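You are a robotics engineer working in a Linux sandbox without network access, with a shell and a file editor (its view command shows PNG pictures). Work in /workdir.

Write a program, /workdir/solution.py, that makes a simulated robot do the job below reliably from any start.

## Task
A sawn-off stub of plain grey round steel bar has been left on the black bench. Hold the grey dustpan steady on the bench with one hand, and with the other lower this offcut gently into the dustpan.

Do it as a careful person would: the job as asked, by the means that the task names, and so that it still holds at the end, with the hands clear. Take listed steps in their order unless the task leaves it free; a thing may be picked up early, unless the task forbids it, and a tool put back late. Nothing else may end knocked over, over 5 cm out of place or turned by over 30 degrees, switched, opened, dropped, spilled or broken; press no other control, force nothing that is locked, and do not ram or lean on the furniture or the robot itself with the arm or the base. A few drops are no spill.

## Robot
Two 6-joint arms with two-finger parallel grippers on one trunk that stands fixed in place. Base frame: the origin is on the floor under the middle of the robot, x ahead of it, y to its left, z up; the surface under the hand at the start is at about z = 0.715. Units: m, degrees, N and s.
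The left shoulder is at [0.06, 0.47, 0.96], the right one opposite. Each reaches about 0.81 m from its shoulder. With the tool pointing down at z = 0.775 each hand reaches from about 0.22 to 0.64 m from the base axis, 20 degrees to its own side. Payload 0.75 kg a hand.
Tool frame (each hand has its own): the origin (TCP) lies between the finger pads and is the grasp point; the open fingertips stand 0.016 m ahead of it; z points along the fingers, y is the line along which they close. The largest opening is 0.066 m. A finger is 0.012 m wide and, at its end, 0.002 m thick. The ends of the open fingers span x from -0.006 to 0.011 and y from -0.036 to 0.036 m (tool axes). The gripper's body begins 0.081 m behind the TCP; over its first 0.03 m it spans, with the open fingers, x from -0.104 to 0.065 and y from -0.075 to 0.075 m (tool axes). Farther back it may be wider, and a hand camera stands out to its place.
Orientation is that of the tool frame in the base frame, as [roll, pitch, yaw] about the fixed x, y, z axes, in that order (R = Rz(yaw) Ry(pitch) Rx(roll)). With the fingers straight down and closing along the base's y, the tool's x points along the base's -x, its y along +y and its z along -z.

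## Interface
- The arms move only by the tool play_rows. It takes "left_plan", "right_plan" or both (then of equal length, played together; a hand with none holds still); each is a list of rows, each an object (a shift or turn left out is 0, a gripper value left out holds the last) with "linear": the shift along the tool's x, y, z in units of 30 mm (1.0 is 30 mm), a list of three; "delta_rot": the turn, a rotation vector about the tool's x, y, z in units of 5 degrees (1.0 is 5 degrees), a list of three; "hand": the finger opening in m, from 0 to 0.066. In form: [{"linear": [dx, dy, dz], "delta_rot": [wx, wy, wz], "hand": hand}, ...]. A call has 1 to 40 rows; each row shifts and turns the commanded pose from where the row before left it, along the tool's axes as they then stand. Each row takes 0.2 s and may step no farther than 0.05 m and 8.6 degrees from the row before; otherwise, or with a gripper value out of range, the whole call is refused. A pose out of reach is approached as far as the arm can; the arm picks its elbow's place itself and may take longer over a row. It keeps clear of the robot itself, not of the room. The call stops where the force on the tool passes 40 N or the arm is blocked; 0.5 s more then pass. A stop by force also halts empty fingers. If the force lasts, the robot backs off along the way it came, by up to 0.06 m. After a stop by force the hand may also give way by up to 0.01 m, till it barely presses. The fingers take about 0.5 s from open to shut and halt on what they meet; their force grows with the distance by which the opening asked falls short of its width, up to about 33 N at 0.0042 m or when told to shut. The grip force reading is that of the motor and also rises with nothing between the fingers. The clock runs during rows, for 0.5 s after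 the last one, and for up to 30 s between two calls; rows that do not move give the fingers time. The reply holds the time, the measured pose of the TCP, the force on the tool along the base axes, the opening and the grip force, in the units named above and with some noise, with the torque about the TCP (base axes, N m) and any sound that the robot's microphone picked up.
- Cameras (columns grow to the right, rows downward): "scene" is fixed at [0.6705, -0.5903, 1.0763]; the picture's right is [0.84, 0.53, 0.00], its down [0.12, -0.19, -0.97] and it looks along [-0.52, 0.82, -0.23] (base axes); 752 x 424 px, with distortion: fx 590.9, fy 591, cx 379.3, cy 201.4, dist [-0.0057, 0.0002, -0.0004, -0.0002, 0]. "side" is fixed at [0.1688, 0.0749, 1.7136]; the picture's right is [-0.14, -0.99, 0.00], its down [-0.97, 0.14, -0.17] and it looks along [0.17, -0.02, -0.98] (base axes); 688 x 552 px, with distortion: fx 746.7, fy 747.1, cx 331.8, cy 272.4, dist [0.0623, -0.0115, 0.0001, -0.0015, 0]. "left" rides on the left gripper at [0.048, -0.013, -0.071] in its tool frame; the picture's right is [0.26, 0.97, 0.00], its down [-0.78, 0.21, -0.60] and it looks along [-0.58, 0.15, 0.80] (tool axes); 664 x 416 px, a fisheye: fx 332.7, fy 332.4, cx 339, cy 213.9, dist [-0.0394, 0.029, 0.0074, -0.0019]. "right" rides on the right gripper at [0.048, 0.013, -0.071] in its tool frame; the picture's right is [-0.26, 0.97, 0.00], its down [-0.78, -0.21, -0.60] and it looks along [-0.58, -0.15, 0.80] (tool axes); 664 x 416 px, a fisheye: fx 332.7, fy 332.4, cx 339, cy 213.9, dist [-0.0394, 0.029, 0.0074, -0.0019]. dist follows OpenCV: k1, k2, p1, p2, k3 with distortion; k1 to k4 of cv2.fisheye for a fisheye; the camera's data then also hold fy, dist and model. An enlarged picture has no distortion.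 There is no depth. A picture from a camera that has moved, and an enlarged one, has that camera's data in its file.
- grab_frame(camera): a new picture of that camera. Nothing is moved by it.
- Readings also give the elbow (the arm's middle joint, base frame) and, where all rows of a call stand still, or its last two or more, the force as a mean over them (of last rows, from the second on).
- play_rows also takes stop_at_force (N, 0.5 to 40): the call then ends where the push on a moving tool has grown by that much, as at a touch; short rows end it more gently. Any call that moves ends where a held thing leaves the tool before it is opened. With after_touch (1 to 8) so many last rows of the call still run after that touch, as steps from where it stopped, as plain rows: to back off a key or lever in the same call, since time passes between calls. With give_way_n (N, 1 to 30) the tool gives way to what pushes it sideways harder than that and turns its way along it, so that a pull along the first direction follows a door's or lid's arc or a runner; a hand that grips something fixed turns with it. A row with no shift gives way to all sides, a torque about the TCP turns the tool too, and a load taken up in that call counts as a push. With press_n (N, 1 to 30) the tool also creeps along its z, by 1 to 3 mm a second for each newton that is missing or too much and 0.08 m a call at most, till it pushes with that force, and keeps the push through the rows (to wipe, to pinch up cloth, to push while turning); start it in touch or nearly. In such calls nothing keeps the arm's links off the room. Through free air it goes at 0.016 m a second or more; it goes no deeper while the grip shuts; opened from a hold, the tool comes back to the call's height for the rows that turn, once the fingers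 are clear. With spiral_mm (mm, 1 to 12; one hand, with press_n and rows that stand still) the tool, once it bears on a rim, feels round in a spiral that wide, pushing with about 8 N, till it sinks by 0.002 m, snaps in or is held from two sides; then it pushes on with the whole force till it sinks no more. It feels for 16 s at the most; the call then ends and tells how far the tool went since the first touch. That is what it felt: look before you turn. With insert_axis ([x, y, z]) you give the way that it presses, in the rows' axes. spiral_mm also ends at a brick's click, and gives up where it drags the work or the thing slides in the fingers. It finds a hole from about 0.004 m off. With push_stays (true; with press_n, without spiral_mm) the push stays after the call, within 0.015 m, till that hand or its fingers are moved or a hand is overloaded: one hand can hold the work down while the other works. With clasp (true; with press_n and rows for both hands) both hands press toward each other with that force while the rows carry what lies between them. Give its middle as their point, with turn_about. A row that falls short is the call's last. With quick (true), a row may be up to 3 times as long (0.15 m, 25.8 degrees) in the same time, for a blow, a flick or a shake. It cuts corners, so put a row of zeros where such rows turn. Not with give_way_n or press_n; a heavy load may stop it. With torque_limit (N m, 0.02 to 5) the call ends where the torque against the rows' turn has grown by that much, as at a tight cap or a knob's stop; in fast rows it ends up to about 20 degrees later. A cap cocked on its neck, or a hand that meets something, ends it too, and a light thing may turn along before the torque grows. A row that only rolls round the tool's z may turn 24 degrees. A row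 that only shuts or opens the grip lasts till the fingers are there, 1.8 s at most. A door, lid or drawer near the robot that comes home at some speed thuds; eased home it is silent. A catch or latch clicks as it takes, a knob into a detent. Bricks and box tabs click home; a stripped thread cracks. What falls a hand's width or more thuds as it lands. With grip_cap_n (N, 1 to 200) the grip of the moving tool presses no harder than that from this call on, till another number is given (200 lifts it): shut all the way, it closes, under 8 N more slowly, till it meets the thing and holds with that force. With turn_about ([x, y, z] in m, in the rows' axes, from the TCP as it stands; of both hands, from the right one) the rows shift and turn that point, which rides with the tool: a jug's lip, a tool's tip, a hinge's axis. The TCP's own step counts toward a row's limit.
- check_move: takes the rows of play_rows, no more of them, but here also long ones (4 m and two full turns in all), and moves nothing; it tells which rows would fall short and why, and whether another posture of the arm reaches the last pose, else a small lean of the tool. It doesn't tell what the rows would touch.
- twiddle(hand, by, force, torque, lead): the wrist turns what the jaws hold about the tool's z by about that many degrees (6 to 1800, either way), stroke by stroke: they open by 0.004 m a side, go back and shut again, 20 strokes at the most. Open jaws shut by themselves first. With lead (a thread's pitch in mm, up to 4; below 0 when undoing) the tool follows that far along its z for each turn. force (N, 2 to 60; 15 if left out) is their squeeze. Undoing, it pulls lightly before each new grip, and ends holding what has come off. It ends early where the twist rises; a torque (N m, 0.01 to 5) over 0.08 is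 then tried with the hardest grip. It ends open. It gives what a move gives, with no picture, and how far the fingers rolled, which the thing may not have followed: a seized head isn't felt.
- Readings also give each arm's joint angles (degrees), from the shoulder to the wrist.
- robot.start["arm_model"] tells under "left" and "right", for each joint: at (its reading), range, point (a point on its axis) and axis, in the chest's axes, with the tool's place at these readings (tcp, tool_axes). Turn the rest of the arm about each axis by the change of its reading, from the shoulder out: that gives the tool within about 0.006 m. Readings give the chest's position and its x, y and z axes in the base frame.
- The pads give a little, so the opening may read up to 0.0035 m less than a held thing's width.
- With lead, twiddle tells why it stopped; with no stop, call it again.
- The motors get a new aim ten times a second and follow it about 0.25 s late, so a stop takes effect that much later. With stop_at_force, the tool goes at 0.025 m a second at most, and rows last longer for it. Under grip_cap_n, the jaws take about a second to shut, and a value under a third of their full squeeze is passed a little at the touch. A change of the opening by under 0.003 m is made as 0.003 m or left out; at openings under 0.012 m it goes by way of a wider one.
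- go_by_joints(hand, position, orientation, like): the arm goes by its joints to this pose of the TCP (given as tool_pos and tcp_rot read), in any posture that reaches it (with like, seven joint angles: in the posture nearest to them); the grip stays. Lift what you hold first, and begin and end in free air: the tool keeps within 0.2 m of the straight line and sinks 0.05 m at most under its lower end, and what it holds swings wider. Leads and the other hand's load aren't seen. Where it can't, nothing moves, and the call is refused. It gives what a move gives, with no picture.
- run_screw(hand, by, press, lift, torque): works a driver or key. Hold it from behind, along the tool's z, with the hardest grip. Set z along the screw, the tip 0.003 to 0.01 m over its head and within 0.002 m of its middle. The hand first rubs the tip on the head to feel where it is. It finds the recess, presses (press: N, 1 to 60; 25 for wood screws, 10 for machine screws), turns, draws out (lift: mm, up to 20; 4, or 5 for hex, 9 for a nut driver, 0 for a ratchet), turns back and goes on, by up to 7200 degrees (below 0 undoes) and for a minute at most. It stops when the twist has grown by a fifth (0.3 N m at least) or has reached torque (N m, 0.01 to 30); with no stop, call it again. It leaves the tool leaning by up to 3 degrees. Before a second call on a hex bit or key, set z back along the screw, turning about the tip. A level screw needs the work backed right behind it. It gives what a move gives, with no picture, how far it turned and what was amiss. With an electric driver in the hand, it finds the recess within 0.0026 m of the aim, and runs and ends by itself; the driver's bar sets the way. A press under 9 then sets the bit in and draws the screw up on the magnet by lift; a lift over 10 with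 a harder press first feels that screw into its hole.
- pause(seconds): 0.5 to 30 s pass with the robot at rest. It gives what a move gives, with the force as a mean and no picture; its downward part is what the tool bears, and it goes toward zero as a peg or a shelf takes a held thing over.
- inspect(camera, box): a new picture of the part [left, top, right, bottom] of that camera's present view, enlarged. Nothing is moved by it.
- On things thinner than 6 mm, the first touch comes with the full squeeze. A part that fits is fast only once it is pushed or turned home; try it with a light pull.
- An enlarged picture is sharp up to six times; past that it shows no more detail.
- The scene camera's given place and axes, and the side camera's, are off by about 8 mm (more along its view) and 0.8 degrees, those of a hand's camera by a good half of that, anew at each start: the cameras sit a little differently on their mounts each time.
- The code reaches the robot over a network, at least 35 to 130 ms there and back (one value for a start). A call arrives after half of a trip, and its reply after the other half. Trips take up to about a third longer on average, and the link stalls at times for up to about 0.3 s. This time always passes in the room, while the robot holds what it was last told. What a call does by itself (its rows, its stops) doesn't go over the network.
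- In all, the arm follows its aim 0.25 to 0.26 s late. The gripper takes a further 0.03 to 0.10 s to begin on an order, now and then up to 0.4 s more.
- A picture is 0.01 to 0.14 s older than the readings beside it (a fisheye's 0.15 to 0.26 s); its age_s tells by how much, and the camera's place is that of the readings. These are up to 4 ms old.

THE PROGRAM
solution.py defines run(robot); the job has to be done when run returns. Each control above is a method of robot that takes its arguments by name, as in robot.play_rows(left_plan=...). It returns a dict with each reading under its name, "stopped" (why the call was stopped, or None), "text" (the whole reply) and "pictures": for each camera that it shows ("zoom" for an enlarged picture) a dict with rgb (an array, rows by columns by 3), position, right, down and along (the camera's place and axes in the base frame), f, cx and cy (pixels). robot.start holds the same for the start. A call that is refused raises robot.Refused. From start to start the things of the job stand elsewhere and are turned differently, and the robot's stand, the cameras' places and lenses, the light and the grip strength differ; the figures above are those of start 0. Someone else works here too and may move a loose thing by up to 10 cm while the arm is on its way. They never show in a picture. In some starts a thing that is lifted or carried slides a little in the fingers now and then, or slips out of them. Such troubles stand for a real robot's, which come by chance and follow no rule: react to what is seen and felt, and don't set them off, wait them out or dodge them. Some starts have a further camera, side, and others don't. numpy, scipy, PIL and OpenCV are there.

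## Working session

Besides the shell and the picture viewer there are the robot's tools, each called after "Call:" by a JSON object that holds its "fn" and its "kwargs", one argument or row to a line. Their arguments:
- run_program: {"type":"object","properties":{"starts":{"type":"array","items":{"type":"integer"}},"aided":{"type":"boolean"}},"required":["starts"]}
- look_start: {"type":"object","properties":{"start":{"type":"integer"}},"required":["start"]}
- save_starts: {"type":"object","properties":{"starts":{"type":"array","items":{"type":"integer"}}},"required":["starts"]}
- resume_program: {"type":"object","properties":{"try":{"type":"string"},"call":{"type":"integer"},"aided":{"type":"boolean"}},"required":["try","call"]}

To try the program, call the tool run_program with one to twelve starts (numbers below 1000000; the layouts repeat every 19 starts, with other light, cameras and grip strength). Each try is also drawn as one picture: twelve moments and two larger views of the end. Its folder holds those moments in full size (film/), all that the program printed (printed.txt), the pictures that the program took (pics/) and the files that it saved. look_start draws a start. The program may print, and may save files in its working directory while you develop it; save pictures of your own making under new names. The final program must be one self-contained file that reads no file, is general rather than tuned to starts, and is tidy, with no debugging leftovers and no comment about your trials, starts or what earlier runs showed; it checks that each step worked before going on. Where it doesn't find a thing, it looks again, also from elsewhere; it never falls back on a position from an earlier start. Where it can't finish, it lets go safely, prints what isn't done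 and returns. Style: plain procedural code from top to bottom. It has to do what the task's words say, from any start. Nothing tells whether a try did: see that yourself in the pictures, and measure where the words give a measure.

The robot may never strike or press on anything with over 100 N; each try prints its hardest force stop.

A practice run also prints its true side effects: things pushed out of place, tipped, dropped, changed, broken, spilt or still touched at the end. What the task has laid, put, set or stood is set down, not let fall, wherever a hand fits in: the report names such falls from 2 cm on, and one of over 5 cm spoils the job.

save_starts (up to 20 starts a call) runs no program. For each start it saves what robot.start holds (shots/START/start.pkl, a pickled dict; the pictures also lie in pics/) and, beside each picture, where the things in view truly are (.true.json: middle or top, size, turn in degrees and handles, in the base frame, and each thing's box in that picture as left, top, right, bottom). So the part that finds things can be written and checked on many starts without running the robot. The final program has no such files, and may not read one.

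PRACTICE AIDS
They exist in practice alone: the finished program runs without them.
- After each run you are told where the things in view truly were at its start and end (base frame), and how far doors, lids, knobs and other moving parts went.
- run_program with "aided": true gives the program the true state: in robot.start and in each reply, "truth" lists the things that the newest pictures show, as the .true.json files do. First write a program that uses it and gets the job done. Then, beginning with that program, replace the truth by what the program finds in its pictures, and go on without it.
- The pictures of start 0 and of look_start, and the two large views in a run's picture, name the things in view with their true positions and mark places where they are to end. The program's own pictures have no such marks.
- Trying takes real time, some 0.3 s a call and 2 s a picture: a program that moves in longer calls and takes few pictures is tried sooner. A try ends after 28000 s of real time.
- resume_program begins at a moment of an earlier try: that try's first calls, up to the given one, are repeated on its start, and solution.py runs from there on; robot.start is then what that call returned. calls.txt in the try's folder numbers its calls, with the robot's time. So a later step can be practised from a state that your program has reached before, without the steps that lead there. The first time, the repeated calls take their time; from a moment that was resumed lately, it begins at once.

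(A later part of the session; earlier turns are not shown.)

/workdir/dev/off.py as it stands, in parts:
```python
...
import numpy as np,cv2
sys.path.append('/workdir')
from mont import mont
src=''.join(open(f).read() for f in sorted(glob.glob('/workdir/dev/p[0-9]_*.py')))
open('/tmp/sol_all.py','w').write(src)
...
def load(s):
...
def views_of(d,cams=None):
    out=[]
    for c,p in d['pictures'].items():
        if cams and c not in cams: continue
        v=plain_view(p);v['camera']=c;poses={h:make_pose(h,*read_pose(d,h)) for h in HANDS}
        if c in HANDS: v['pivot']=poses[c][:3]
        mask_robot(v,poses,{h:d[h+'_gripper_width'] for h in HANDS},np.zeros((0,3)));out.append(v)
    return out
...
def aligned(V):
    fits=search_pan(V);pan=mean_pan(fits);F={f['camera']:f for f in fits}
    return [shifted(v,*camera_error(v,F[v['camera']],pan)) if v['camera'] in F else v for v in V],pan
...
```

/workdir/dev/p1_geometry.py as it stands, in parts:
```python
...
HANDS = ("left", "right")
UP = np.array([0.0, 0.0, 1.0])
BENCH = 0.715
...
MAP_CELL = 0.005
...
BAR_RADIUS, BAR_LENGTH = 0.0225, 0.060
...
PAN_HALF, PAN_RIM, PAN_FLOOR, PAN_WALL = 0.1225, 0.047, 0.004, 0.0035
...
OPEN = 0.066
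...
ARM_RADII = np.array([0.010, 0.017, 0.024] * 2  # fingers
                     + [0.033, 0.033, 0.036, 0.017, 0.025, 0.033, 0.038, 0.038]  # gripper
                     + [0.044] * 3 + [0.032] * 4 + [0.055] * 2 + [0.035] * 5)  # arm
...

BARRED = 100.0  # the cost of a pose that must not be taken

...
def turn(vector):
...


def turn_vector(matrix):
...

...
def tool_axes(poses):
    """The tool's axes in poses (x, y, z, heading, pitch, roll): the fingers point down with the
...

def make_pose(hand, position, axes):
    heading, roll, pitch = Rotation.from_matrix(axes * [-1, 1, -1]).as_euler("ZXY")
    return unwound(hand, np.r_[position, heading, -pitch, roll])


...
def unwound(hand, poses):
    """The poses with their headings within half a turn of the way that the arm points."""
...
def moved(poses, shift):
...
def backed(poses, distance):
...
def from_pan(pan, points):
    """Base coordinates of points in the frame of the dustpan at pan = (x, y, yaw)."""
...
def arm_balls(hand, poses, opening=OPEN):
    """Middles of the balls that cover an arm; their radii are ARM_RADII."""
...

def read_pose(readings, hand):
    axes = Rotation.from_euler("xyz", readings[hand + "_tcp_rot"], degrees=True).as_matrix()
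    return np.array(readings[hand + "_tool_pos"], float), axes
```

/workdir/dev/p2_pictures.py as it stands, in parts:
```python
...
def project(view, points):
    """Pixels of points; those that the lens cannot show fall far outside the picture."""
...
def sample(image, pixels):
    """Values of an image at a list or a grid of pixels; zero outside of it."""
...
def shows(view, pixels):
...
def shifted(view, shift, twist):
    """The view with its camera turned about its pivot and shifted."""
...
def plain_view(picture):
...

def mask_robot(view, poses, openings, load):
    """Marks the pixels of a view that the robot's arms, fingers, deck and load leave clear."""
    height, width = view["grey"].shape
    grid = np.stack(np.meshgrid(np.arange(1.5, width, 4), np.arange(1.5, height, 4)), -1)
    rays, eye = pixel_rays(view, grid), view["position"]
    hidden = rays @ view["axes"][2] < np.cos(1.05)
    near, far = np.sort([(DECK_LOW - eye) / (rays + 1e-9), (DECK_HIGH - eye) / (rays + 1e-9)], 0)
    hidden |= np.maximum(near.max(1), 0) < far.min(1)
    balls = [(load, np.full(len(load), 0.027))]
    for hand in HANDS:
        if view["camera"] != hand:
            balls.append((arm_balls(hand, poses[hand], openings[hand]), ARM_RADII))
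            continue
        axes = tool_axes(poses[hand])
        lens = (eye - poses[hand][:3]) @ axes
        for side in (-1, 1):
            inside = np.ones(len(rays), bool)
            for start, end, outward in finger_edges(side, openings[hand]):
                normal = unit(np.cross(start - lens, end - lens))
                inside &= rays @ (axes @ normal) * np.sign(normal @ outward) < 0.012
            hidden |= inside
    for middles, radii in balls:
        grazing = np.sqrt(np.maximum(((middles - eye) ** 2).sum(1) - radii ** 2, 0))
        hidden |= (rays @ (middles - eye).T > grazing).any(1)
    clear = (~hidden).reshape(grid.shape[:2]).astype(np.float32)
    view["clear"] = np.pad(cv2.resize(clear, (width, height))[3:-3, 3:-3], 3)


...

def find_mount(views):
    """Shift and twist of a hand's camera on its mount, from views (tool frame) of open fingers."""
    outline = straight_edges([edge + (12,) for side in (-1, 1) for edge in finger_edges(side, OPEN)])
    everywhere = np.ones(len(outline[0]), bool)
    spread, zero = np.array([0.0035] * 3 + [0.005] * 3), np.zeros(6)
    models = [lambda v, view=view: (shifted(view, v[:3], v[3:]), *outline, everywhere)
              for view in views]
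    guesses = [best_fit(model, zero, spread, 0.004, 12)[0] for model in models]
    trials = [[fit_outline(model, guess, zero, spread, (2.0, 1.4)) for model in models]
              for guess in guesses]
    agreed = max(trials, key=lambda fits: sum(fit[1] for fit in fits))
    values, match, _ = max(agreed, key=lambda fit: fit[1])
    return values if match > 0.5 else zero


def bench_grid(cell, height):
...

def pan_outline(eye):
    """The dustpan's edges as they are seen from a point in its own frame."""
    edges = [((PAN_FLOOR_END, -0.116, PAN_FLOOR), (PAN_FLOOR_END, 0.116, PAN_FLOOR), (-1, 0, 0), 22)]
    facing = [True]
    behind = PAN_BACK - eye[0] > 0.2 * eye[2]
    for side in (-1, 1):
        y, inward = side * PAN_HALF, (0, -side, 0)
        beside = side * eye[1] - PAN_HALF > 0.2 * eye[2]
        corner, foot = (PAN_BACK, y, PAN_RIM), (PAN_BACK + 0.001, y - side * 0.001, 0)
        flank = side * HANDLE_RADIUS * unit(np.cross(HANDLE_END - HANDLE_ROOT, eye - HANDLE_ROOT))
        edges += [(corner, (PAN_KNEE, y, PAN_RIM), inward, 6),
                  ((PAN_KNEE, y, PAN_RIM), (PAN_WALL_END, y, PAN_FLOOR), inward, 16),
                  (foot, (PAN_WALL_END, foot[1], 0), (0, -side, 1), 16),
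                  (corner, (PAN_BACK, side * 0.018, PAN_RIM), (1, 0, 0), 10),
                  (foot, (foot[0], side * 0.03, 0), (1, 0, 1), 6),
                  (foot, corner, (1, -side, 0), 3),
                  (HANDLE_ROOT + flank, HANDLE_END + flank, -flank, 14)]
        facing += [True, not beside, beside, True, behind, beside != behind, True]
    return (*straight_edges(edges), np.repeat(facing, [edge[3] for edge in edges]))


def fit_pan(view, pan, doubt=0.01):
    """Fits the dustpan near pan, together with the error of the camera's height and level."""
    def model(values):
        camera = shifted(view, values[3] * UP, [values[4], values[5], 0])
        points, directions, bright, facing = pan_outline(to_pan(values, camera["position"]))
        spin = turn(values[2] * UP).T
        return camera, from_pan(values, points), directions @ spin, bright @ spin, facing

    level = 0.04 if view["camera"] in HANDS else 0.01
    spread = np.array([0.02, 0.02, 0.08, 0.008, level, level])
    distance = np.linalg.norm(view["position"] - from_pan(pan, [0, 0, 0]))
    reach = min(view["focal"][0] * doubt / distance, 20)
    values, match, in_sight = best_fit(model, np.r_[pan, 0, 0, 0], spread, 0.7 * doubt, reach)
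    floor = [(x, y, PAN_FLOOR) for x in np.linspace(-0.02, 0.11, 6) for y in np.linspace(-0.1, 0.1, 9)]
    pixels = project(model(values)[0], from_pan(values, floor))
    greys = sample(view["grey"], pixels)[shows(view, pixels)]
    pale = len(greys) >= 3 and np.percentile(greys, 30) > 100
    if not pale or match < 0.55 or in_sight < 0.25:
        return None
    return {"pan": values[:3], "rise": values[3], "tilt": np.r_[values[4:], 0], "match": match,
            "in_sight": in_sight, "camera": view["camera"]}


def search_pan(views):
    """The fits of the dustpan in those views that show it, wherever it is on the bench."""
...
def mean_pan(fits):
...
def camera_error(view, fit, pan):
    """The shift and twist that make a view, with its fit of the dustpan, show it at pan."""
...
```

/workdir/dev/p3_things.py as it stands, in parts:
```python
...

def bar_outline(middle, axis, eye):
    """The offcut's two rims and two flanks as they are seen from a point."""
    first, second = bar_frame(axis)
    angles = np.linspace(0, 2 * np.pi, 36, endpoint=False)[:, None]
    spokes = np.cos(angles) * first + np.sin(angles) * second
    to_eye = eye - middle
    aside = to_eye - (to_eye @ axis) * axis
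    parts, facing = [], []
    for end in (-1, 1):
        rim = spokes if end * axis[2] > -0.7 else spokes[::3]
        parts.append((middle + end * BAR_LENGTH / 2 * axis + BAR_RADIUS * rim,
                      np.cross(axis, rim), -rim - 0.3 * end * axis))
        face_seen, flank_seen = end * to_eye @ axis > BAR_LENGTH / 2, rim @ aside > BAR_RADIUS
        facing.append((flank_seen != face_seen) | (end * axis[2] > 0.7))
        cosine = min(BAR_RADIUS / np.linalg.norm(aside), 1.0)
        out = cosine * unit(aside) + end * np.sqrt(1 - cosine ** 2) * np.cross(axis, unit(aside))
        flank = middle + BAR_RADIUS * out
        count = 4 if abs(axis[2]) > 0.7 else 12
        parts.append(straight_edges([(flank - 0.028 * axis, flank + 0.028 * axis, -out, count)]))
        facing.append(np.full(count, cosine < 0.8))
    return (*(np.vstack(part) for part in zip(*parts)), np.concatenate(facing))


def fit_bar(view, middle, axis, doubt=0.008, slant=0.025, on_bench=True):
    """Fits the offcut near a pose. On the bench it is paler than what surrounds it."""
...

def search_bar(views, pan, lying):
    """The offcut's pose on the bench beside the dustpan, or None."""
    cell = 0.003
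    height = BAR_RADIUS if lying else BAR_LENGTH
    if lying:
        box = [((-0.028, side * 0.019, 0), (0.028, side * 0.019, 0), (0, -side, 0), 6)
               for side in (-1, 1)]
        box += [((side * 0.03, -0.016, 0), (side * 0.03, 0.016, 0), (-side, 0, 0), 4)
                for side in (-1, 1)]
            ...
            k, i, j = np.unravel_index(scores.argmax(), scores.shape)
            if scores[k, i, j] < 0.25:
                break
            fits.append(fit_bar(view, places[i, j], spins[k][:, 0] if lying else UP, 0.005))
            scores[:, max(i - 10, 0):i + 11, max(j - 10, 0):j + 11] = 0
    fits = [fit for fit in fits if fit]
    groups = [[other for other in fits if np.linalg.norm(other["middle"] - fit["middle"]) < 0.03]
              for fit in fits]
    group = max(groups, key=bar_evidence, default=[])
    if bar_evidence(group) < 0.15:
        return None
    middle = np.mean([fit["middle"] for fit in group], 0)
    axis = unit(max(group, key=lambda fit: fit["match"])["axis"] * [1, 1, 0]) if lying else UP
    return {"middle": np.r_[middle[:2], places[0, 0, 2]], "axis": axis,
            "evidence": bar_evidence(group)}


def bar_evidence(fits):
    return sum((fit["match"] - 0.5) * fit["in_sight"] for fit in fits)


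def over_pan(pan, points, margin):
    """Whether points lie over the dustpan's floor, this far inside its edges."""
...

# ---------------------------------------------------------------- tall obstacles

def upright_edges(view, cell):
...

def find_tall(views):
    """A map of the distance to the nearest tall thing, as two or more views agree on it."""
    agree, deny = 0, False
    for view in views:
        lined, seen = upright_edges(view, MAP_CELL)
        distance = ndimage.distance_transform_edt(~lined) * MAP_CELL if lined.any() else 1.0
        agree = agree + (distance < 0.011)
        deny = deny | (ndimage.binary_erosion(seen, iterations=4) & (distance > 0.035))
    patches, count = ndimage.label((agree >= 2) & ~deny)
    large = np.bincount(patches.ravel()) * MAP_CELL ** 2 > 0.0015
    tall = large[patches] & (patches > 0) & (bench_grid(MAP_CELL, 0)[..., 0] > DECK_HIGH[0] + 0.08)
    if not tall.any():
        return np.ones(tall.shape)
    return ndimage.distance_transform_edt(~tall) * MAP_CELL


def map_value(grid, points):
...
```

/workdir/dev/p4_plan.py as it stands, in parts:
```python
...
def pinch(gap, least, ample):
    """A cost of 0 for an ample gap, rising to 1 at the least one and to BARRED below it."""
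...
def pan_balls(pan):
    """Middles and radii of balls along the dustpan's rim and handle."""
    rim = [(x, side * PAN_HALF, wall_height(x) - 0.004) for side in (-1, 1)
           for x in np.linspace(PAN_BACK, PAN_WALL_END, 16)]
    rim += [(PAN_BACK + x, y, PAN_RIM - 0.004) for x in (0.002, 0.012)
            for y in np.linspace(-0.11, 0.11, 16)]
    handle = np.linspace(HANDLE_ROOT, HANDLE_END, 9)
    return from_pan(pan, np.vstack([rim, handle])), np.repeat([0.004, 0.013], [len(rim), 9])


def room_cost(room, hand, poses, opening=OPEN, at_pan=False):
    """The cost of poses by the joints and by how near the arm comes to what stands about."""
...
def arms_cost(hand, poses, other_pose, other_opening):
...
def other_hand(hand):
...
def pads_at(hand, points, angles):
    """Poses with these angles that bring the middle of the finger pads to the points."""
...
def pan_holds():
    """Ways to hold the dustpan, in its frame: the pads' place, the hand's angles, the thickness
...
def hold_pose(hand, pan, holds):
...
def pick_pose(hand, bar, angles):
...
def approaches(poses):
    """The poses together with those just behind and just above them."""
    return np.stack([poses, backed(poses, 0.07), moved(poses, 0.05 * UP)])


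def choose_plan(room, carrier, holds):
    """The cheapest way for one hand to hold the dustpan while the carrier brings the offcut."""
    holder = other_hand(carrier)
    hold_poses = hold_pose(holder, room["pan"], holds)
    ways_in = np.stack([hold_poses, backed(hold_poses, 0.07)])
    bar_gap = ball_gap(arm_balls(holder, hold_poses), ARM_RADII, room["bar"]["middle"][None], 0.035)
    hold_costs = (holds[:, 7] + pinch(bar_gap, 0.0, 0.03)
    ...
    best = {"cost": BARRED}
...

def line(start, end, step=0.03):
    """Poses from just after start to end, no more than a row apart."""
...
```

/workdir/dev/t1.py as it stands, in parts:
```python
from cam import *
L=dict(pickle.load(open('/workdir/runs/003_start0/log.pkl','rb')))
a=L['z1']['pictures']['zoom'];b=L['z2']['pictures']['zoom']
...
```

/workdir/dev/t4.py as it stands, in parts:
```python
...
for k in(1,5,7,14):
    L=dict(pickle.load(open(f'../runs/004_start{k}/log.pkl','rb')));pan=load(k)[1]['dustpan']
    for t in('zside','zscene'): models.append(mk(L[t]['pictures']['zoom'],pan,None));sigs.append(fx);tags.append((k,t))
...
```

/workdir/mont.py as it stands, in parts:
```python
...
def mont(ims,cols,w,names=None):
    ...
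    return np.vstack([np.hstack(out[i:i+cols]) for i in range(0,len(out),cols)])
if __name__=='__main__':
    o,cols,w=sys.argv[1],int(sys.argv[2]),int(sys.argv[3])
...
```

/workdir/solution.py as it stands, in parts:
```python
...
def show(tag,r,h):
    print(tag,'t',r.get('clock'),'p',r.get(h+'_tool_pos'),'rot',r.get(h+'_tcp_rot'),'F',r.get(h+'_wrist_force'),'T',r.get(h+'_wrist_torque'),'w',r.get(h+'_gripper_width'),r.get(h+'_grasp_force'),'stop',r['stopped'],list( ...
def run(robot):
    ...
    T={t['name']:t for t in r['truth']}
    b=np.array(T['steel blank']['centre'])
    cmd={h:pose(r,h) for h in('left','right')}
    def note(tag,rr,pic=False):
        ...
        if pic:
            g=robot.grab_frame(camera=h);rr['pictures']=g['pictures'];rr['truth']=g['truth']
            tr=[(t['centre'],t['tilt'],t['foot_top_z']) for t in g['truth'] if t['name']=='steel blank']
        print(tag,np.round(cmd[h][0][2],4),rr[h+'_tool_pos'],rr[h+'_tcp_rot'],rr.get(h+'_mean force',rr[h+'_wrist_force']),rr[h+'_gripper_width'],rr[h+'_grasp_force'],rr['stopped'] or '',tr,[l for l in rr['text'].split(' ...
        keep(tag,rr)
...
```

```bash
cd /workdir/dev; cat > p5_motion.py <<'EOF'
# ---------------------------------------------------------------- moving

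def pose_of(state, hand):
    """Where a hand is: its reading, less the error that its camera has shown."""
    position, axes = read_pose(state["readings"], hand)
    shift, twist = state["error"][hand]
    return make_pose(hand, position + shift, turn(twist) @ axes)


def opening_of(state, hand):
    return state["readings"][hand + "_gripper_width"]


def play(state, hand, rows, **options):
    """Plays rows and lets the arm come to rest. Tells whether it got through without a stop."""
    rows = rows + [{}, {}]
    for first in range(0, len(rows), 40):
        plan = {hand + "_plan": rows[first:first + 40]}
        state["readings"] = state["robot"].play_rows(**plan, **options)
        if state["readings"]["stopped"]:
            print(state["readings"]["stopped"].split(";")[0])
            return False
    return True


def follow(state, hand, corners, step=0.025):
    """Moves a hand along straight lines through poses."""
    poses = [pose_of(state, hand)]
    for corner in corners:
        poses += list(line(poses[-1], corner, step))
    poses = np.array(poses)
    axes = turn(state["error"][hand][1]).T @ tool_axes(poses)
    return play(state, hand, [
        {"linear": (shift @ before / 0.03).tolist(),
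         "delta_rot": (np.degrees(turn_vector(before.T @ after)) / 5).tolist()}
        for shift, before, after in zip(np.diff(poses[:, :3], axis=0), axes, axes[1:])])


def steer(state, hand, goal, tolerance=0.0015):
    """Brings a hand slowly to a pose close by, and makes up for what friction holds back."""
    for _ in range(7):
        miss = goal - pose_of(state, hand)
        if np.linalg.norm(miss[:3]) < tolerance and np.abs(miss[3:]).max() < 0.03:
            break
        if not follow(state, hand, [goal], 0.01):
            return False
    return np.linalg.norm((goal - pose_of(state, hand))[:3]) < tolerance + 0.005


def set_fingers(state, hand, opening, squeeze=200):
    play(state, hand, [{"hand": opening}, {}, {}], grip_cap_n=squeeze)
    return opening_of(state, hand)


def way_cost(state, hand, poses):
    """The cost of passing through poses while the other arm stays where it is."""
    other = other_hand(hand)
    return (room_cost(state, hand, poses)
            + arms_cost(hand, poses, pose_of(state, other), opening_of(state, other)))


def travel(state, hand, goal):
    """Takes an empty hand to a pose by a way that keeps well clear of everything."""
    def cost(poses):
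        return way_cost(state, hand, poses) + pinch(poses[..., 2] - BENCH, 0.085, 0.14)

    corners, costs = route(cost, pose_of(state, hand), goal)
    return passable(costs) and follow(state, hand, corners)


# ---------------------------------------------------------------- looking

def held_bar(state, pose):
    """The middle and the axis of the offcut in the carrying hand at a pose."""
    axes = tool_axes(pose)
    return pose[..., :3] + axes @ state["load"]["middle"], axes @ state["load"]["axis"]


def view_of(state, camera, picture):
    """A picture with its camera put where it has been found to be, and the robot masked out."""
    view = dict(plain_view(picture), camera=camera)
    if camera in HANDS:
        position, axes = read_pose(state["readings"], camera)
        view["on_tool"] = {"position": (view["position"] - position) @ axes,
                           "pivot": (view["position"] - position) @ axes,
                           "axes": view["axes"] @ axes, "clear": view["clear"]}
        mount = state["mount"][camera]
        view = dict(shifted(view, axes @ mount[:3], axes @ mount[3:]), pivot=position)
    view = shifted(view, *state["error"][camera])
    poses = {hand: pose_of(state, hand) for hand in HANDS}
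    mask_robot(view, poses, {hand: opening_of(state, hand) for hand in HANDS})
    return view


def look(state, camera):
    return view_of(state, camera, state["robot"].grab_frame(camera=camera)["pictures"][camera])


def align(state, view, fit):
    """Corrects a camera, and so its arm, till its fit of the dustpan lies on the known place."""
    shift, twist = camera_error(view, fit, state["pan"])
    old_shift, old_twist = state["error"][view["camera"]]
    state["error"][view["camera"]] = old_shift + shift, turn_vector(turn(twist) @ turn(old_twist))
    return shifted(view, shift, twist)


def locate_pan(state, views):
    """Finds the dustpan anywhere in the views, and returns them aligned on it."""
    fits = {fit["camera"]: fit for fit in search_pan(views)}
    if not state["hold"]:
        state["pan"] = mean_pan(list(fits.values())) if fits else None
    return [align(state, view, fits[view["camera"]]) if view["camera"] in fits else view
            for view in views]


def station_pose(hand, station):
    return unwound(hand, station * (1 if hand == "left" else np.array([1, -1, 1, -1, 1, -1])))


def views_from(state, station):
    """Takes the free hands to a lookout, and returns their views and the fixed cameras'."""
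    free = [hand for hand in HANDS if not state["hold"] or hand != state["hold"]["holder"]]
    waiting = [hand for hand in free if not travel(state, hand, station_pose(hand, station))]
    for hand in waiting:
        travel(state, hand, station_pose(hand, station))
    return [look(state, camera) for camera in state["error"] if camera in free or camera not in HANDS]


def learn_room(state):
    """Finds what stands tall on the bench, and how the hands' cameras sit on their mounts."""
    first = locate_pan(state, [view_of(state, camera, picture)
                               for camera, picture in state["readings"]["pictures"].items()])
    state["tall"] = find_tall(first)
    second = [view for view in locate_pan(state, views_from(state, ROOM_LOOKOUT))
              if view["camera"] in HANDS]
    state["tall"] = find_tall(first + second)
    for hand in HANDS:
        state["mount"][hand] = find_mount([dict(view, **view["on_tool"])
                                           for view in first + second if view["camera"] == hand])


def survey(state):
    """Looks for the dustpan and the offcut, from one lookout after another till both are found."""
    state["bar"] = None
    for station in LOOKOUTS:
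        views = locate_pan(state, views_from(state, station))
        if state["pan"] is not None:
            state["bar"] = search_bar(views, state["pan"], False)
        if state["bar"]:
            state["clutter"] = find_clutter(views, state["pan"], state["bar"])
            return True
    return False


EOF
cat > p6_job.py <<'EOF'
# ---------------------------------------------------------------- the job

def make_plan(state):
    """Chooses the grips, keeping the hold on the dustpan where that still serves."""
    if state["hold"]:
        return choose_plan(state, state["hold"]["carrier"], state["hold"]["hold"][None])
    return min((choose_plan(state, carrier, pan_holds()) for carrier in HANDS),
               key=lambda plan: plan["cost"])


def see_pan(state, hand):
    """Takes the dustpan's place anew from a hand's camera. Tells whether it is still there."""
    view = look(state, hand)
    fit = fit_pan(view, state["pan"])
    if not fit or np.linalg.norm((fit["pan"] - state["pan"]) * [1, 1, 0.15]) > 0.035:
        return False
    state["pan"] = fit["pan"]
    align(state, view, fit)
    return True


def hold_pan(state, plan):
    """Grips the dustpan where it stands. Tells whether the fingers have it."""
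    hand, hold = plan["holder"], plan["hold"]
    if not travel(state, hand, backed(hold_pose(hand, state["pan"], hold), WAY_IN)):
        return False
    for distance, tolerance in APPROACH:
        if not (see_pan(state, hand)
                and steer(state, hand, backed(hold_pose(hand, state["pan"], hold), distance), tolerance)):
            return False
    width = set_fingers(state, hand, 0.0, 12)
    if not hold[6] - 0.0032 < width < hold[6] + 0.006:
        return False
    state["hold"] = plan
    return True


def see_bar(state, hand):
    """Takes the offcut's place anew from a hand's camera. Tells whether it is still there."""
    bar, view = state["bar"], look(state, hand)
    fit = fit_pan(view, state["pan"])
    view = align(state, view, fit) if fit else view
    fit = fit_bar(view, bar["middle"], bar["axis"])
    if not fit:
        return False
    shift, twist = state["error"][hand]
    state["error"][hand] = shift + (bar["middle"] - fit["middle"]) * UP, twist
    bar["middle"] = np.r_[fit["middle"][:2], bar["middle"][2]]
    return True


def pick_bar(state, plan):
    """Grips the offcut. Tells whether the fingers have it."""
    hand, bar = plan["carrier"], state["bar"]
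    if not travel(state, hand, backed(pick_pose(hand, bar, plan["pick"]), WAY_IN)):
        return False
    for distance, tolerance in APPROACH:
        if not (see_bar(state, hand)
                and steer(state, hand, backed(pick_pose(hand, bar, plan["pick"]), distance), tolerance)):
            return False
    if abs(set_fingers(state, hand, 0.0) - 2 * BAR_RADIUS) > 0.004:
        return False
    pose = pose_of(state, hand)
    state["load"] = {"middle": (bar["middle"] - pose[:3]) @ tool_axes(pose) * [1, 0, 1],
                     "axis": bar["axis"] @ tool_axes(pose)}
    return True


def check_load(state, hand):
    """Looks where the hand is and how the offcut sits in it. Tells whether it is still held."""
    if opening_of(state, hand) < 2 * BAR_RADIUS - 0.006:
        return False
    pose, view = pose_of(state, hand), look(state, hand)
    fit = fit_bar(view, *held_bar(state, pose), 0.004, 0.08, False)
    if fit:
        state["load"] = {"middle": (fit["middle"] - pose[:3]) @ tool_axes(pose),
                         "axis": fit["axis"] @ tool_axes(pose)}
    fit = fit_pan(without_bar(view, *held_bar(state, pose)), state["pan"])
    if fit:
        align(state, view, fit)
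    return True


def foot_height(state, poses):
    """How high over the bench the held offcut's lowest point is, with the hand at these poses."""
    middle, axis = held_bar(state, poses)
    upright = np.minimum(np.abs(axis[..., 2]), 1)
    return (middle[..., 2] - BENCH - BAR_LENGTH / 2 * upright
            - BAR_RADIUS * np.sqrt(1 - upright ** 2))


def at_carry_height(state, poses):
    """The poses raised or lowered till the held offcut just clears what lies under it."""
    height = carry_height(state, held_bar(state, poses)[0])
    return moved(poses, (height - foot_height(state, poses))[..., None] * UP)


def carry_bar(state, plan):
    """Carries the offcut, low and a stretch at a time, till it hangs over its spot in the dustpan."""
    def cost(poses):
        poses = at_carry_height(state, poses)
        return way_cost(state, hand, poses) + (foot_height(state, poses) / 0.04) ** 4

    hand = plan["carrier"]
    goal = pads_at(hand, from_pan(state["pan"], plan["spot"]),
                   np.r_[plan["heading"], plan["pick"][1:]])
    if not follow(state, hand, [moved(pose_of(state, hand), CARRY_HEIGHT * UP)], 0.008):
        return False
    for _ in range(12):
        if not (steer(state, hand, at_carry_height(state, pose_of(state, hand)), 0.008)
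                and check_load(state, hand)):
            return False
        pose = pose_of(state, hand)
        if np.linalg.norm((goal - pose) * [1, 1, 0, 0.1, 0, 0]) < 0.012:
            return True
        goal[2] = pose[2]
        corners, costs = route(cost, pose, goal, [1, 1, 0, 4, 0, 0])
        path = np.vstack([line(*ends, 0.012) for ends in zip([pose, *corners], corners)])
        if not (passable(costs) and follow(state, hand, at_carry_height(state, path[:10]), 0.015)):
            return False
    return False


def lower_bar(state, hand, floor):
    """Lowers the offcut in small steps till what lies under it, at this height, bears it."""
    held_back, sinking = 0.0, False
    for _ in range(50):
        pose = pose_of(state, hand)
        gap = foot_height(state, pose) - floor
        if held_back > (0.0045 if sinking else 0.022) or gap < -0.02:
            return abs(gap) < 0.012
        step = max(0.002, 0.4 * (gap - 0.008))
        if not follow(state, hand, [moved(pose, -step * UP)], 0.003):
            return False
        sunk = pose[2] - pose_of(state, hand)[2]
        sinking = sinking or sunk > 0.6 * step
        held_back = 0.0 if sunk > 0.6 * step else held_back + step - sunk
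    return False


def let_go(state, hand):
    """Opens a hand and draws it back along its fingers, clear of what is on the bench."""
    if opening_of(state, hand) < OPEN - 0.003:
        set_fingers(state, hand, OPEN)
    pose = pose_of(state, hand)
    if pose[2] < BENCH + 0.11:
        follow(state, hand, [backed(pose, BENCH + 0.14 - pose[2])], 0.012)


def do_job(state):
    """Returns None when the job is done, or else what kept it from being done."""
    learn_room(state)
    for _ in range(2):
        if not survey(state):
            return "the dustpan or the offcut was not found"
        plan = make_plan(state)
        if plan["cost"] >= BARRED:
            return "the dustpan and the offcut cannot both be reached"
        if not state["hold"] and not hold_pan(state, plan):
            print("hold failed")
            let_go(state, plan["holder"])
            continue
        hand = plan["carrier"]
        done = pick_bar(state, plan) and carry_bar(state, plan) and lower_bar(state, hand, PAN_FLOOR)
        if not done and state["load"] and opening_of(state, hand) > 0.03:
            lower_bar(state, hand, 0.0)
        state["load"] = None
        let_go(state, hand)
        if done:
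            return None
        print("carry failed")
    return "it failed several times over"


def run(robot):
    zero = np.zeros(3)
    state = {"robot": robot, "readings": robot.start, "pan": None, "hold": None, "load": None,
             "error": {camera: (zero, zero) for camera in robot.start["pictures"]},
             "mount": {hand: np.zeros(6) for hand in HANDS}}
    trouble = do_job(state)
    for hand in HANDS:
        let_go(state, hand)
    state["hold"] = None
    views_from(state, LOOKOUTS[0])
    print("Not done: " + trouble if trouble else "Done.")
EOF
python3 - <<'EOF'
import re
s=open('p1_geometry.py').read()
s=s.replace('''BARRED = 100.0''','''# How the job is done. A pose is (x, y, z, heading, pitch, roll); lookouts are the left hand's.
ROOM_LOOKOUT = np.array([0.29, 0.24, 1.04, -0.5, 0.35, 0.0])
LOOKOUTS = np.array([[0.25, 0.20, 1.02, 0.0, -0.17, 0.0], [0.33, 0.36, 1.02, -1.3, 0.0, 0.0],
                     [0.26, 0.12, 0.95, 0.5, -0.1, 0.0]])
WAY_IN = 0.11  # a hand comes to its grip along its fingers from this far back
APPROACH = ((0.05, 0.003), (0.0, 0.003), (0.0, 0.0012))  # after each look: how far back, how exactly
CARRY_HEIGHT, CARRY_CLEARANCE = 0.028, 0.02
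BARRED = 100.0''')
open('p1_geometry.py','w').write(s)
s=open('p2_pictures.py').read()
s=s.replace('''def mask_robot(view, poses, openings, load):
    """Marks the pixels of a view that the robot's arms, fingers, deck and load leave clear."""''','''def mask_robot(view, poses, openings):
    """Marks the pixels of a view that the robot's arms, fingers and deck leave clear."""''')
s=s.replace('''    balls = [(load, np.full(len(load), 0.027))]
''','')
s=s.replace('''            balls.append((arm_balls(hand, poses[hand], openings[hand]), ARM_RADII))
''','''            balls = arm_balls(hand, poses[hand], openings[hand]) - eye
            grazing = np.sqrt(np.maximum((balls ** 2).sum(1) - ARM_RADII ** 2, 0))
            hidden |= (rays @ balls.T > grazing).any(1)
''')
s=s.replace('''    for middles, radii in balls:
        grazing = np.sqrt(np.maximum(((middles - eye) ** 2).sum(1) - radii ** 2, 0))
        hidden |= (rays @ (middles - eye).T > grazing).any(1)
''','')
open('p2_pictures.py','w').write(s)
s=open('p3_things.py').read()
s=s.replace('''def bar_evidence(''','''def without_bar(view, middle, axis):
    """The view with the offcut masked out."""
    pixels = project(view, bar_outline(middle, axis, view["position"])[0])
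    hull = cv2.convexHull(pixels[pixels[:, 0] > -1000].astype(np.int32))
    clear = cv2.fillConvexPoly(view["clear"].copy(), hull, 0)
    return dict(view, clear=cv2.polylines(clear, [hull], True, 0, 12))


def bar_evidence(''')
s=s.replace('''# ---------------------------------------------------------------- tall obstacles
''','''# ---------------------------------------------------------------- obstacles

def find_clutter(views, pan, bar):
    """Places on the bench, other than the dustpan's and the offcut's, where something lies."""
    places = bench_grid(MAP_CELL, 0.015)
    odd, seen = 0, 0
    for view in views:
        pixels = project(view, places)
        clear, colour = shows(view, pixels), sample(view["rgb"], pixels)
        if clear.sum() > 1000:
            grey = colour.mean(-1)
            bench = np.median(colour[clear & (grey <= np.percentile(grey[clear], 70))], 0)
            ratio = (colour + 10) / (bench + 10)
            odd = odd + (clear & ((ratio.min(-1) > 1.7) | (ratio.max(-1) > 1.4 * ratio.min(-1))))
            seen = seen + clear
    filled = ndimage.uniform_filter(odd / np.maximum(seen, 1.0), 5) > 0.5
    known = over_pan(pan, places, -0.025) | (np.linalg.norm(places - bar["middle"], axis=-1) < 0.06)
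    return places[::2, ::2][(filled & ~known)[::2, ::2]]

''')
open('p3_things.py','w').write(s)
s=open('p4_plan.py').read()
s=s.replace("np.stack([poses, backed(poses, 0.07), moved(poses, 0.05 * UP)])","np.stack([poses, backed(poses, WAY_IN / 2), backed(poses, WAY_IN), moved(poses, 0.05 * UP)])")
s=s.replace("ways_in = np.stack([hold_poses, backed(hold_poses, 0.07)])","ways_in = approaches(hold_poses)[:3]")
s=s.replace('''def line(start''','''def carry_height(room, points):
    """How high over the bench the offcut's foot has to be with its middle over these points."""
    middles, radii = pan_balls(room["pan"])
    gaps = np.linalg.norm(points[..., None, :2] - middles[:, :2], axis=-1) - radii
    tops = middles[:, 2] + radii - BENCH
    over_rim = (tops - np.maximum(gaps - BAR_RADIUS - 0.015, 0)).max(-1)
    over_clutter = 0.04 - np.maximum(map_value(room["clutter"], points) - BAR_RADIUS - 0.01, 0)
    return np.maximum(CARRY_HEIGHT, CARRY_CLEARANCE + np.maximum(over_rim, over_clutter))


def route(cost, start, goal, freedom=(1, 1, 1, 4, 1.5, 0)):
    """A cheap way to the goal, found by shifting two corners by less and less. Returns the
    corners with the goal, and the costs of poses along the way."""
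    random = np.random.default_rng(0)
    best = np.linspace(start, goal, 4)
    for size in (0.12, 0.09, 0.06, 0.04, 0.02):
        tries = np.repeat(best[None], 60, 0)
        changes = random.normal(size=(59, 2, 6)) + random.normal(size=(59, 1, 6))
        tries[1:, 1:3] += 0.7 * size * changes * freedom
        legs = np.linspace(tries[:, :-1], tries[:, 1:], 10, axis=2)[:, :, 1:]
        lengths = np.linalg.norm(np.diff(tries, axis=1) * [1, 1, 1, 0.08, 0.15, 0.15], axis=-1)
        costs = cost(legs)
        choice = ((1 + costs.mean(-1)) * lengths).sum(-1).argmin()
        best = tries[choice]
    return best[1:], costs[choice].ravel()


def passable(costs):
    """Whether a way ends free and, though it may start in a tight place, never enters one."""
    return costs[-1] < BARRED and (np.diff((costs >= BARRED).astype(int)) <= 0).all()


def line(start''')
open('p4_plan.py','w').write(s)
s=open('p3_things.py').read()
s=s.replace('''    """Places on the bench, other than the dustpan's and the offcut's, where something lies."""''','''    """A map of the distance to the nearest other thing that is paler or more coloured than the bench."""''')
s=s.replace("    return places[::2, ::2][(filled & ~known)[::2, ::2]]","    return distance_map(filled & ~known)")
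s=s.replace('''def find_clutter''','''def distance_map(filled):
    if not filled.any():
        return np.ones(filled.shape)
    return ndimage.distance_transform_edt(~filled) * MAP_CELL


def find_clutter''')
s=s.replace("ndimage.distance_transform_edt(~lined) * MAP_CELL if lined.any() else 1.0","distance_map(lined)")
s=s.replace('''    if not tall.any():
        return np.ones(tall.shape)
    return ndimage.distance_transform_edt(~tall) * MAP_CELL
''','''    return distance_map(tall)
''')
open('p3_things.py','w').write(s)
EOF
cat > footer.py <<'EOF'


# ---- dev logging (not in the final file)
import pickle as _pk, time as _tm, traceback as _tb
class _Proxy:
    def __init__(s, robot):
        s.r = robot; s.start = robot.start; s.Refused = robot.Refused
        s.f = open('log.pkl', 'wb'); _pk.dump(('start', {}, robot.start), s.f)
    def __getattr__(s, n):
        def call(**k):
            try: r = getattr(s.r, n)(**k)
            except s.Refused as e:
                _pk.dump((n, k, str(e)), s.f); s.f.flush(); raise
            _pk.dump((n, k, r), s.f); s.f.flush(); return r
        return call
_run = run
def run(robot):
    _run(_Proxy(robot))
EOF
cat > build.sh <<'EOF'
#!/bin/bash
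# build.sh [final]  -> /workdir/solution.py (dev build has the logging footer, plus optional extra file $2)
cd /workdir/dev
if [ "$1" = final ]; then cat p[0-9]_*.py > ../solution.py; else cat p[0-9]_*.py $2 footer.py > ../solution.py; fi
python3 -m py_compile ../solution.py && wc -l ../solution.py; rm -rf ../__pycache__
EOF
chmod +x build.sh; sed -i 's/,np.zeros((0,3)));out/);out/' off.py; ./build.sh
cat > replay.py <<'EOF'
# replay.py RUNDIR [cur] : replays a logged try through its own solution.py (or the current parts), tracing calls
import sys,pickle,glob,os,time,numpy as np,cv2
sys.path.append('/workdir')
from mont import mont
np.set_printoptions(precision=1,suppress=True,linewidth=220)
def read_log(d):
    L=[];f=open(d+'/log.pkl','rb')
    while True:
        try: L.append(pickle.load(f))
        except EOFError: return L
class End(Exception): pass
class Fake:
    class Refused(Exception): pass
    def __init__(s,L): s.L=L;s.i=0;s.start=L[0][2];s.truth={};s.upd(s.start)
    def upd(s,r):
        for t in r.get('truth',[]): s.truth[t['name']]=t
    def __getattr__(s,n):
        def call(**k):
            s.i+=1
            if s.i>=len(s.L) or s.L[s.i][0]!=n: raise End('diverged at %d'%s.i)
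            r=s.L[s.i][2]
            if isinstance(r,str): raise s.Refused(r)
            s.upd(r);return r
        return call
def replay(d,cur=False,out=print,draw=True):
    src=''.join(open(f).read() for f in sorted(glob.glob('/workdir/dev/p[0-9]_*.py'))) if cur else open(d+'/solution.py').read().split('# ---- dev logging')[0]
    G={};open('/tmp/rep_src.py','w').write(src);exec(compile(src,'/tmp/rep_src.py','exec'),G)
    R=Fake(read_log(d));ims=[];names=[];depth=[0];S={};calls=[]
    G['print']=lambda *a:out(R.i,'PRINT',*a)
    def P(p): return np.r_[p[:3]*1000,np.degrees(p[3:])]
    def pic(view,pts,tag):
        if not draw: return
        im=view['rgb'][...,::-1].astype('u1').copy();m=view['clear']<.99;im[m,2]=np.minimum(im[m,2].astype(int)+50,255)
        if pts is not None:
            for u in G['project'](view,pts): cv2.circle(im,tuple(np.round(u).astype(int).tolist()),2,(0,0,255),-1)
        ims.append(cv2.resize(im,(664,416)));names.append('%d %s'%(R.i,tag))
    def wrapf(n,post,quiet=False):
        if n not in G: return
        f=G[n]
        def g(*a,**k):
            depth[0]+=quiet;t=time.process_time();r=f(*a,**k);depth[0]-=quiet;S['t']=time.process_time()-t
            if not depth[0]: post(r,*a,**k)
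            return r
        G[n]=g
    def tr():
        b=R.truth.get('steel blank');p=R.truth.get('dustpan')
        return '| T bar %s t%s z%s pan %s y%s t%s z%s'%(b['centre'],b['tilt'],b['foot_top_z'][0],p['centre'][:2],p['yaw'],p['tilt'],p['foot_top_z']) if b and p else ''
    def fp(r,view,pan,*a,**k):
        calls.append(('fit_pan',R.i,view,(pan.copy(),)+a,k,r,dict(R.truth)))
        if not r: out(R.i,'  fit_pan',view['camera'],None);pts,_,_,fc=G['pan_outline'](G['to_pan'](pan,view['position']));pic(view,G['from_pan'](pan,pts[fc]),'pan None');return
        out(R.i,'  fit_pan',view['camera'],'d',(r['pan']-pan)*[1000,1000,57.3],'rise %.1f'%(r['rise']*1000),'tilt',np.degrees(r['tilt'][:2]),'m %.2f s %.2f'%(r['match'],r['in_sight']),tr())
        v=G['shifted'](view,r['rise']*G['UP'],r['tilt']);pts,_,_,fc=G['pan_outline'](G['to_pan'](r['pan'],v['position']));pic(v,G['from_pan'](r['pan'],pts[fc]),'pan')
    def fb(r,view,m,ax,*a,**k):
        calls.append(('fit_bar',R.i,view,(m.copy(),ax.copy())+a,k,r,dict(R.truth)))
        if r: out(R.i,'  fit_bar',view['camera'],'d',(r['middle']-m)*1000,'axis',np.degrees(r['axis'][:2]),'m %.2f s %.2f'%(r['match'],r['in_sight']),'z %.1f'%(r['middle'][2]*1000),tr());m,ax=r['middle'],r['axis']
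        else: out(R.i,'  fit_bar',view['camera'],None,tr())
        pts,_,_,fc=G['bar_outline'](m,ax,view['position']);pic(view,pts[fc],'bar' if r else 'bar None')
    wrapf('fit_pan',fp);wrapf('fit_bar',fb)
    def sp(r,views): calls.append(('search_pan',R.i,views,(),{},r,dict(R.truth)));out(R.i,'search_pan %.1fs'%S['t'],[(f['camera'],(f['pan']*[1000,1000,57.3]).round().tolist(),round(float(f['match']),2),round(float(f['in_sight']),2)) for f in r])
    wrapf('search_pan',sp,True)
    def sb(r,views,*a): calls.append(('search_bar',R.i,views,a,{},r,dict(R.truth)));out(R.i,'search_bar %.1fs'%S['t'],a[1:],r and (r['middle']*1000,r['axis'],round(r.get('evidence',0),2)),tr())
    wrapf('search_bar',sb,True)
    wrapf('find_tall',lambda r,views,*a:calls.append(('find_tall',R.i,views,a,{},r,dict(R.truth))))
    def fm(r,v): calls.append(('find_mount',R.i,v,(),{},r,{}));out(R.i,'mount %.1fs'%S['t'],P(r))
    wrapf('find_mount',fm)
    def mp(r,s): S['state']=s;out(R.i,'plan %.1fs cost %.2f'%(S['t'],r['cost']),*((r['carrier'],'hold',P(r['hold'][:6]),'pick',np.degrees(r['pick']),'spot',r['spot']*1000,round(np.degrees(r['heading']))) if 'hold' in r else ()))
    wrapf('make_plan',mp)
    wrapf('route',lambda r,*a:S.update(rc=r[1].max(),rt=S['t']))
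    def tv(r,s,h,g): S['state']=s;out(R.i,'travel',h,r,P(g),'maxcost %.1f %.1fs'%(S['rc'],S['rt']),'err',P(np.r_[s['error'][h]]))
    wrapf('travel',tv)
    wrapf('steer',lambda r,s,h,g,*a:out(R.i,' steer',h,r,P(g),'miss',P(g-G['pose_of'](s,h))))
    wrapf('set_fingers',lambda r,s,h,*a:out(R.i,'fingers',h,a,r,s['readings'][h+'_grasp_force']))
    for n in('hold_pan','pick_bar','carry_bar','lower_bar','survey'): wrapf(n,lambda r,s,*a,n=n:out(R.i,n.upper(),r,'t',s['readings']['clock']))
    wrapf('check_load',lambda r,s,h:out(R.i,' load',r,s['load']['middle']*1000,np.degrees(s['load']['axis'][:2]),'foot %.1f'%(1000*G['foot_height'](s,G['pose_of'](s,h))),'inpan',G['to_pan'](s['pan'],G['held_bar'](s,G['pose_of'](s,h))[0])[:2]*1000,'err',P(np.r_[s['error'][h]])))
    def fo(r,s,h,c,*a,**k):
        if a and a[0]<=0.003 and s['load']: out(R.i,'   low foot %.1f'%(1000*G['foot_height'](s,G['pose_of'](s,h))),'F',s['readings'].get(h+'_mean force'))
    wrapf('follow',fo)
    try: G['run'](R)
    except End as e: out(e)
    return dict(G=G,ims=ims,names=names,state=S.get('state'),calls=calls,R=R)
if __name__=='__main__':
    d=glob.glob('/workdir/runs/'+sys.argv[1])[0]
    o=replay(d,'cur' in sys.argv)
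    if o['ims']: cv2.imwrite('/workdir/v/b.jpg',mont(o['ims'][:24],4,480,o['names']))
EOF
cat > dry.py <<'EOF'
# kinematic dry run: ideal arm, start pictures only (checks for crashes)
from off import *
d,th=load(int(sys.argv[1]))
class F:
    start=d;Refused=KeyError
    def play_rows(s,**k):
        r=dict(getattr(s,'r',d))
        for h in HANDS:
            p,R=read_pose(r,h)
            for row in k.get(h+'_plan',[]):
                assert np.linalg.norm(row.get('delta_rot',[0]))*5<8.6
                p=p+R@row.get('linear',[0,0,0])*.03;R=R@turn(np.radians(row.get('delta_rot',[0,0,0]))*5)
            r[h+'_tool_pos']=p;r[h+'_tcp_rot']=Rotation.from_matrix(R).as_euler('xyz',degrees=True)
        s.r=r;print('play',[(a,len(b)) for a,b in k.items() if 'plan' in a],r['left_tool_pos']*1000,r['right_tool_pos']*1000);return r
    def grab_frame(s,camera): return d
run(F())
EOF
time python3 dry.py 0 2>&1 | tail -20
```

```text
1196 ../solution.py
play [('right_plan', 14)] [ 249.5  201.7 1018.7] [ 259.3 -203.5 1019.3]
play [('left_plan', 20)] [312.7 300.5 852.2] [ 259.3 -203.5 1019.3]
play [('left_plan', 8)] [307.1 272.4 804.6] [ 259.3 -203.5 1019.3]
play [('left_plan', 7)] [300.  247.1 762.9] [ 259.3 -203.5 1019.3]
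play [('left_plan', 3)] [300.2 248.4 762.6] [ 259.3 -203.5 1019.3]
play [('left_plan', 5)] [300.2 248.4 762.6] [ 259.3 -203.5 1019.3]
hold failed
play [('left_plan', 10)] [313.1 295.9 837.7] [ 259.3 -203.5 1019.3]
play [('left_plan', 20)] [ 251.   202.5 1017.4] [ 259.3 -203.5 1019.3]
play [('right_plan', 5)] [ 251.   202.5 1017.4] [ 255.3 -204.4 1021.3]
play [('left_plan', 20)] [312.7 299.7 852.8] [ 255.3 -204.4 1021.3]
play [('left_plan', 8)] [307.  272.2 805. ] [ 255.3 -204.4 1021.3]
play [('left_plan', 7)] [300.  247.  763.2] [ 255.3 -204.4 1021.3]
play [('left_plan', 3)] [300.1 248.4 762.7] [ 255.3 -204.4 1021.3]
play [('left_plan', 5)] [300.1 248.4 762.7] [ 255.3 -204.4 1021.3]
hold failed
play [('left_plan', 10)] [313.1 295.9 837.9] [ 255.3 -204.4 1021.3]
play [('left_plan', 20)] [ 250.9  202.3 1017.6] [ 255.3 -204.4 1021.3]
play [('right_plan', 5)] [ 250.9  202.3 1017.6] [ 255.5 -203.6 1021.9]
Not done: it failed several times over
real	0m17.708s
user	0m18.237s
sys	0m0.915s
```

Call:
{"fn": "run_program", "kwargs": {
  "starts": [0,1],
  "aided": true
}}

```text
start 0: the program ran to its end; ended at 113 s after 63 calls; force stops 0; side effects: none; picture: runs/006_start0/film.png
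truly, at the start (base frame, m): dustpan middle [0.353, 0.185, 0.747], turned -43.0 degrees; steel blank middle [0.346, -0.089, 0.745], turned -3.0 degrees; flanged bushing middle [0.484, -0.144, 0.732], turned -90.0 degrees; flanged bushing middle [0.484, -0.195, 0.732], turned -50.0 degrees; pocket tray middle [0.459, -0.22, 0.723], turned -90.0 degrees; flanged bushing middle [0.484, -0.245, 0.732], turned -10.0 degrees; marker pen middle [0.589, -0.21, 0.724], turned -82.0 degrees; hex key middle [0.649, -0.23, 0.717], turned -102.0 degrees
truly, at the end (base frame, m): dustpan middle [0.352, 0.184, 0.747], turned -43.0 degrees; steel blank middle [0.346, -0.089, 0.745], turned -3.0 degrees; pocket tray middle [0.459, -0.22, 0.723], turned -90.0 degrees; flanged bushing middle [0.484, -0.195, 0.732], turned -50.0 degrees; flanged bushing middle [0.484, -0.245, 0.732], turned -10.0 degrees; flanged bushing middle [0.484, -0.144, 0.732], turned -90.0 degrees; marker pen middle [0.589, -0.21, 0.724], turned -82.0 degrees
truly, parts that move: bench scale tare button slides from 0 (shut) to 2 (open) mm: -0 at the start, -0 to -0 on the way, -0 at the end
hold failed
carry failed
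Not done: it failed several times over

start 1: the program ran to its end; ended at 65 s after 36 calls; force stops 0; side effects: none; picture: runs/006_start1/film.png
truly, at the start (base frame, m): dustpan middle [0.355, 0.111, 0.747], turned 72.0 degrees; steel blank middle [0.276, -0.168, 0.745], turned 171.0 degrees; flanged bushing middle [0.545, -0.133, 0.732], turned -90.0 degrees; flanged bushing middle [0.545, -0.184, 0.732], turned -50.0 degrees; pocket tray middle [0.52, -0.209, 0.723], turned -90.0 degrees; flanged bushing middle [0.545, -0.234, 0.732], turned -10.0 degrees
truly, at the end (base frame, m): dustpan middle [0.355, 0.111, 0.747], turned 72.0 degrees; steel blank middle [0.276, -0.168, 0.745], turned 171.0 degrees; pocket tray middle [0.52, -0.209, 0.723], turned -90.0 degrees; flanged bushing middle [0.545, -0.184, 0.732], turned -50.0 degrees; flanged bushing middle [0.545, -0.234, 0.732], turned -10.0 degrees; flanged bushing middle [0.545, -0.133, 0.732], turned -90.0 degrees
truly, parts that move: bench scale tare button slides from 0 (shut) to 2 (open) mm: -0 at the start, -0 to -0 on the way, -0 at the end
hold failed
hold failed
Not done: it failed several times over
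```

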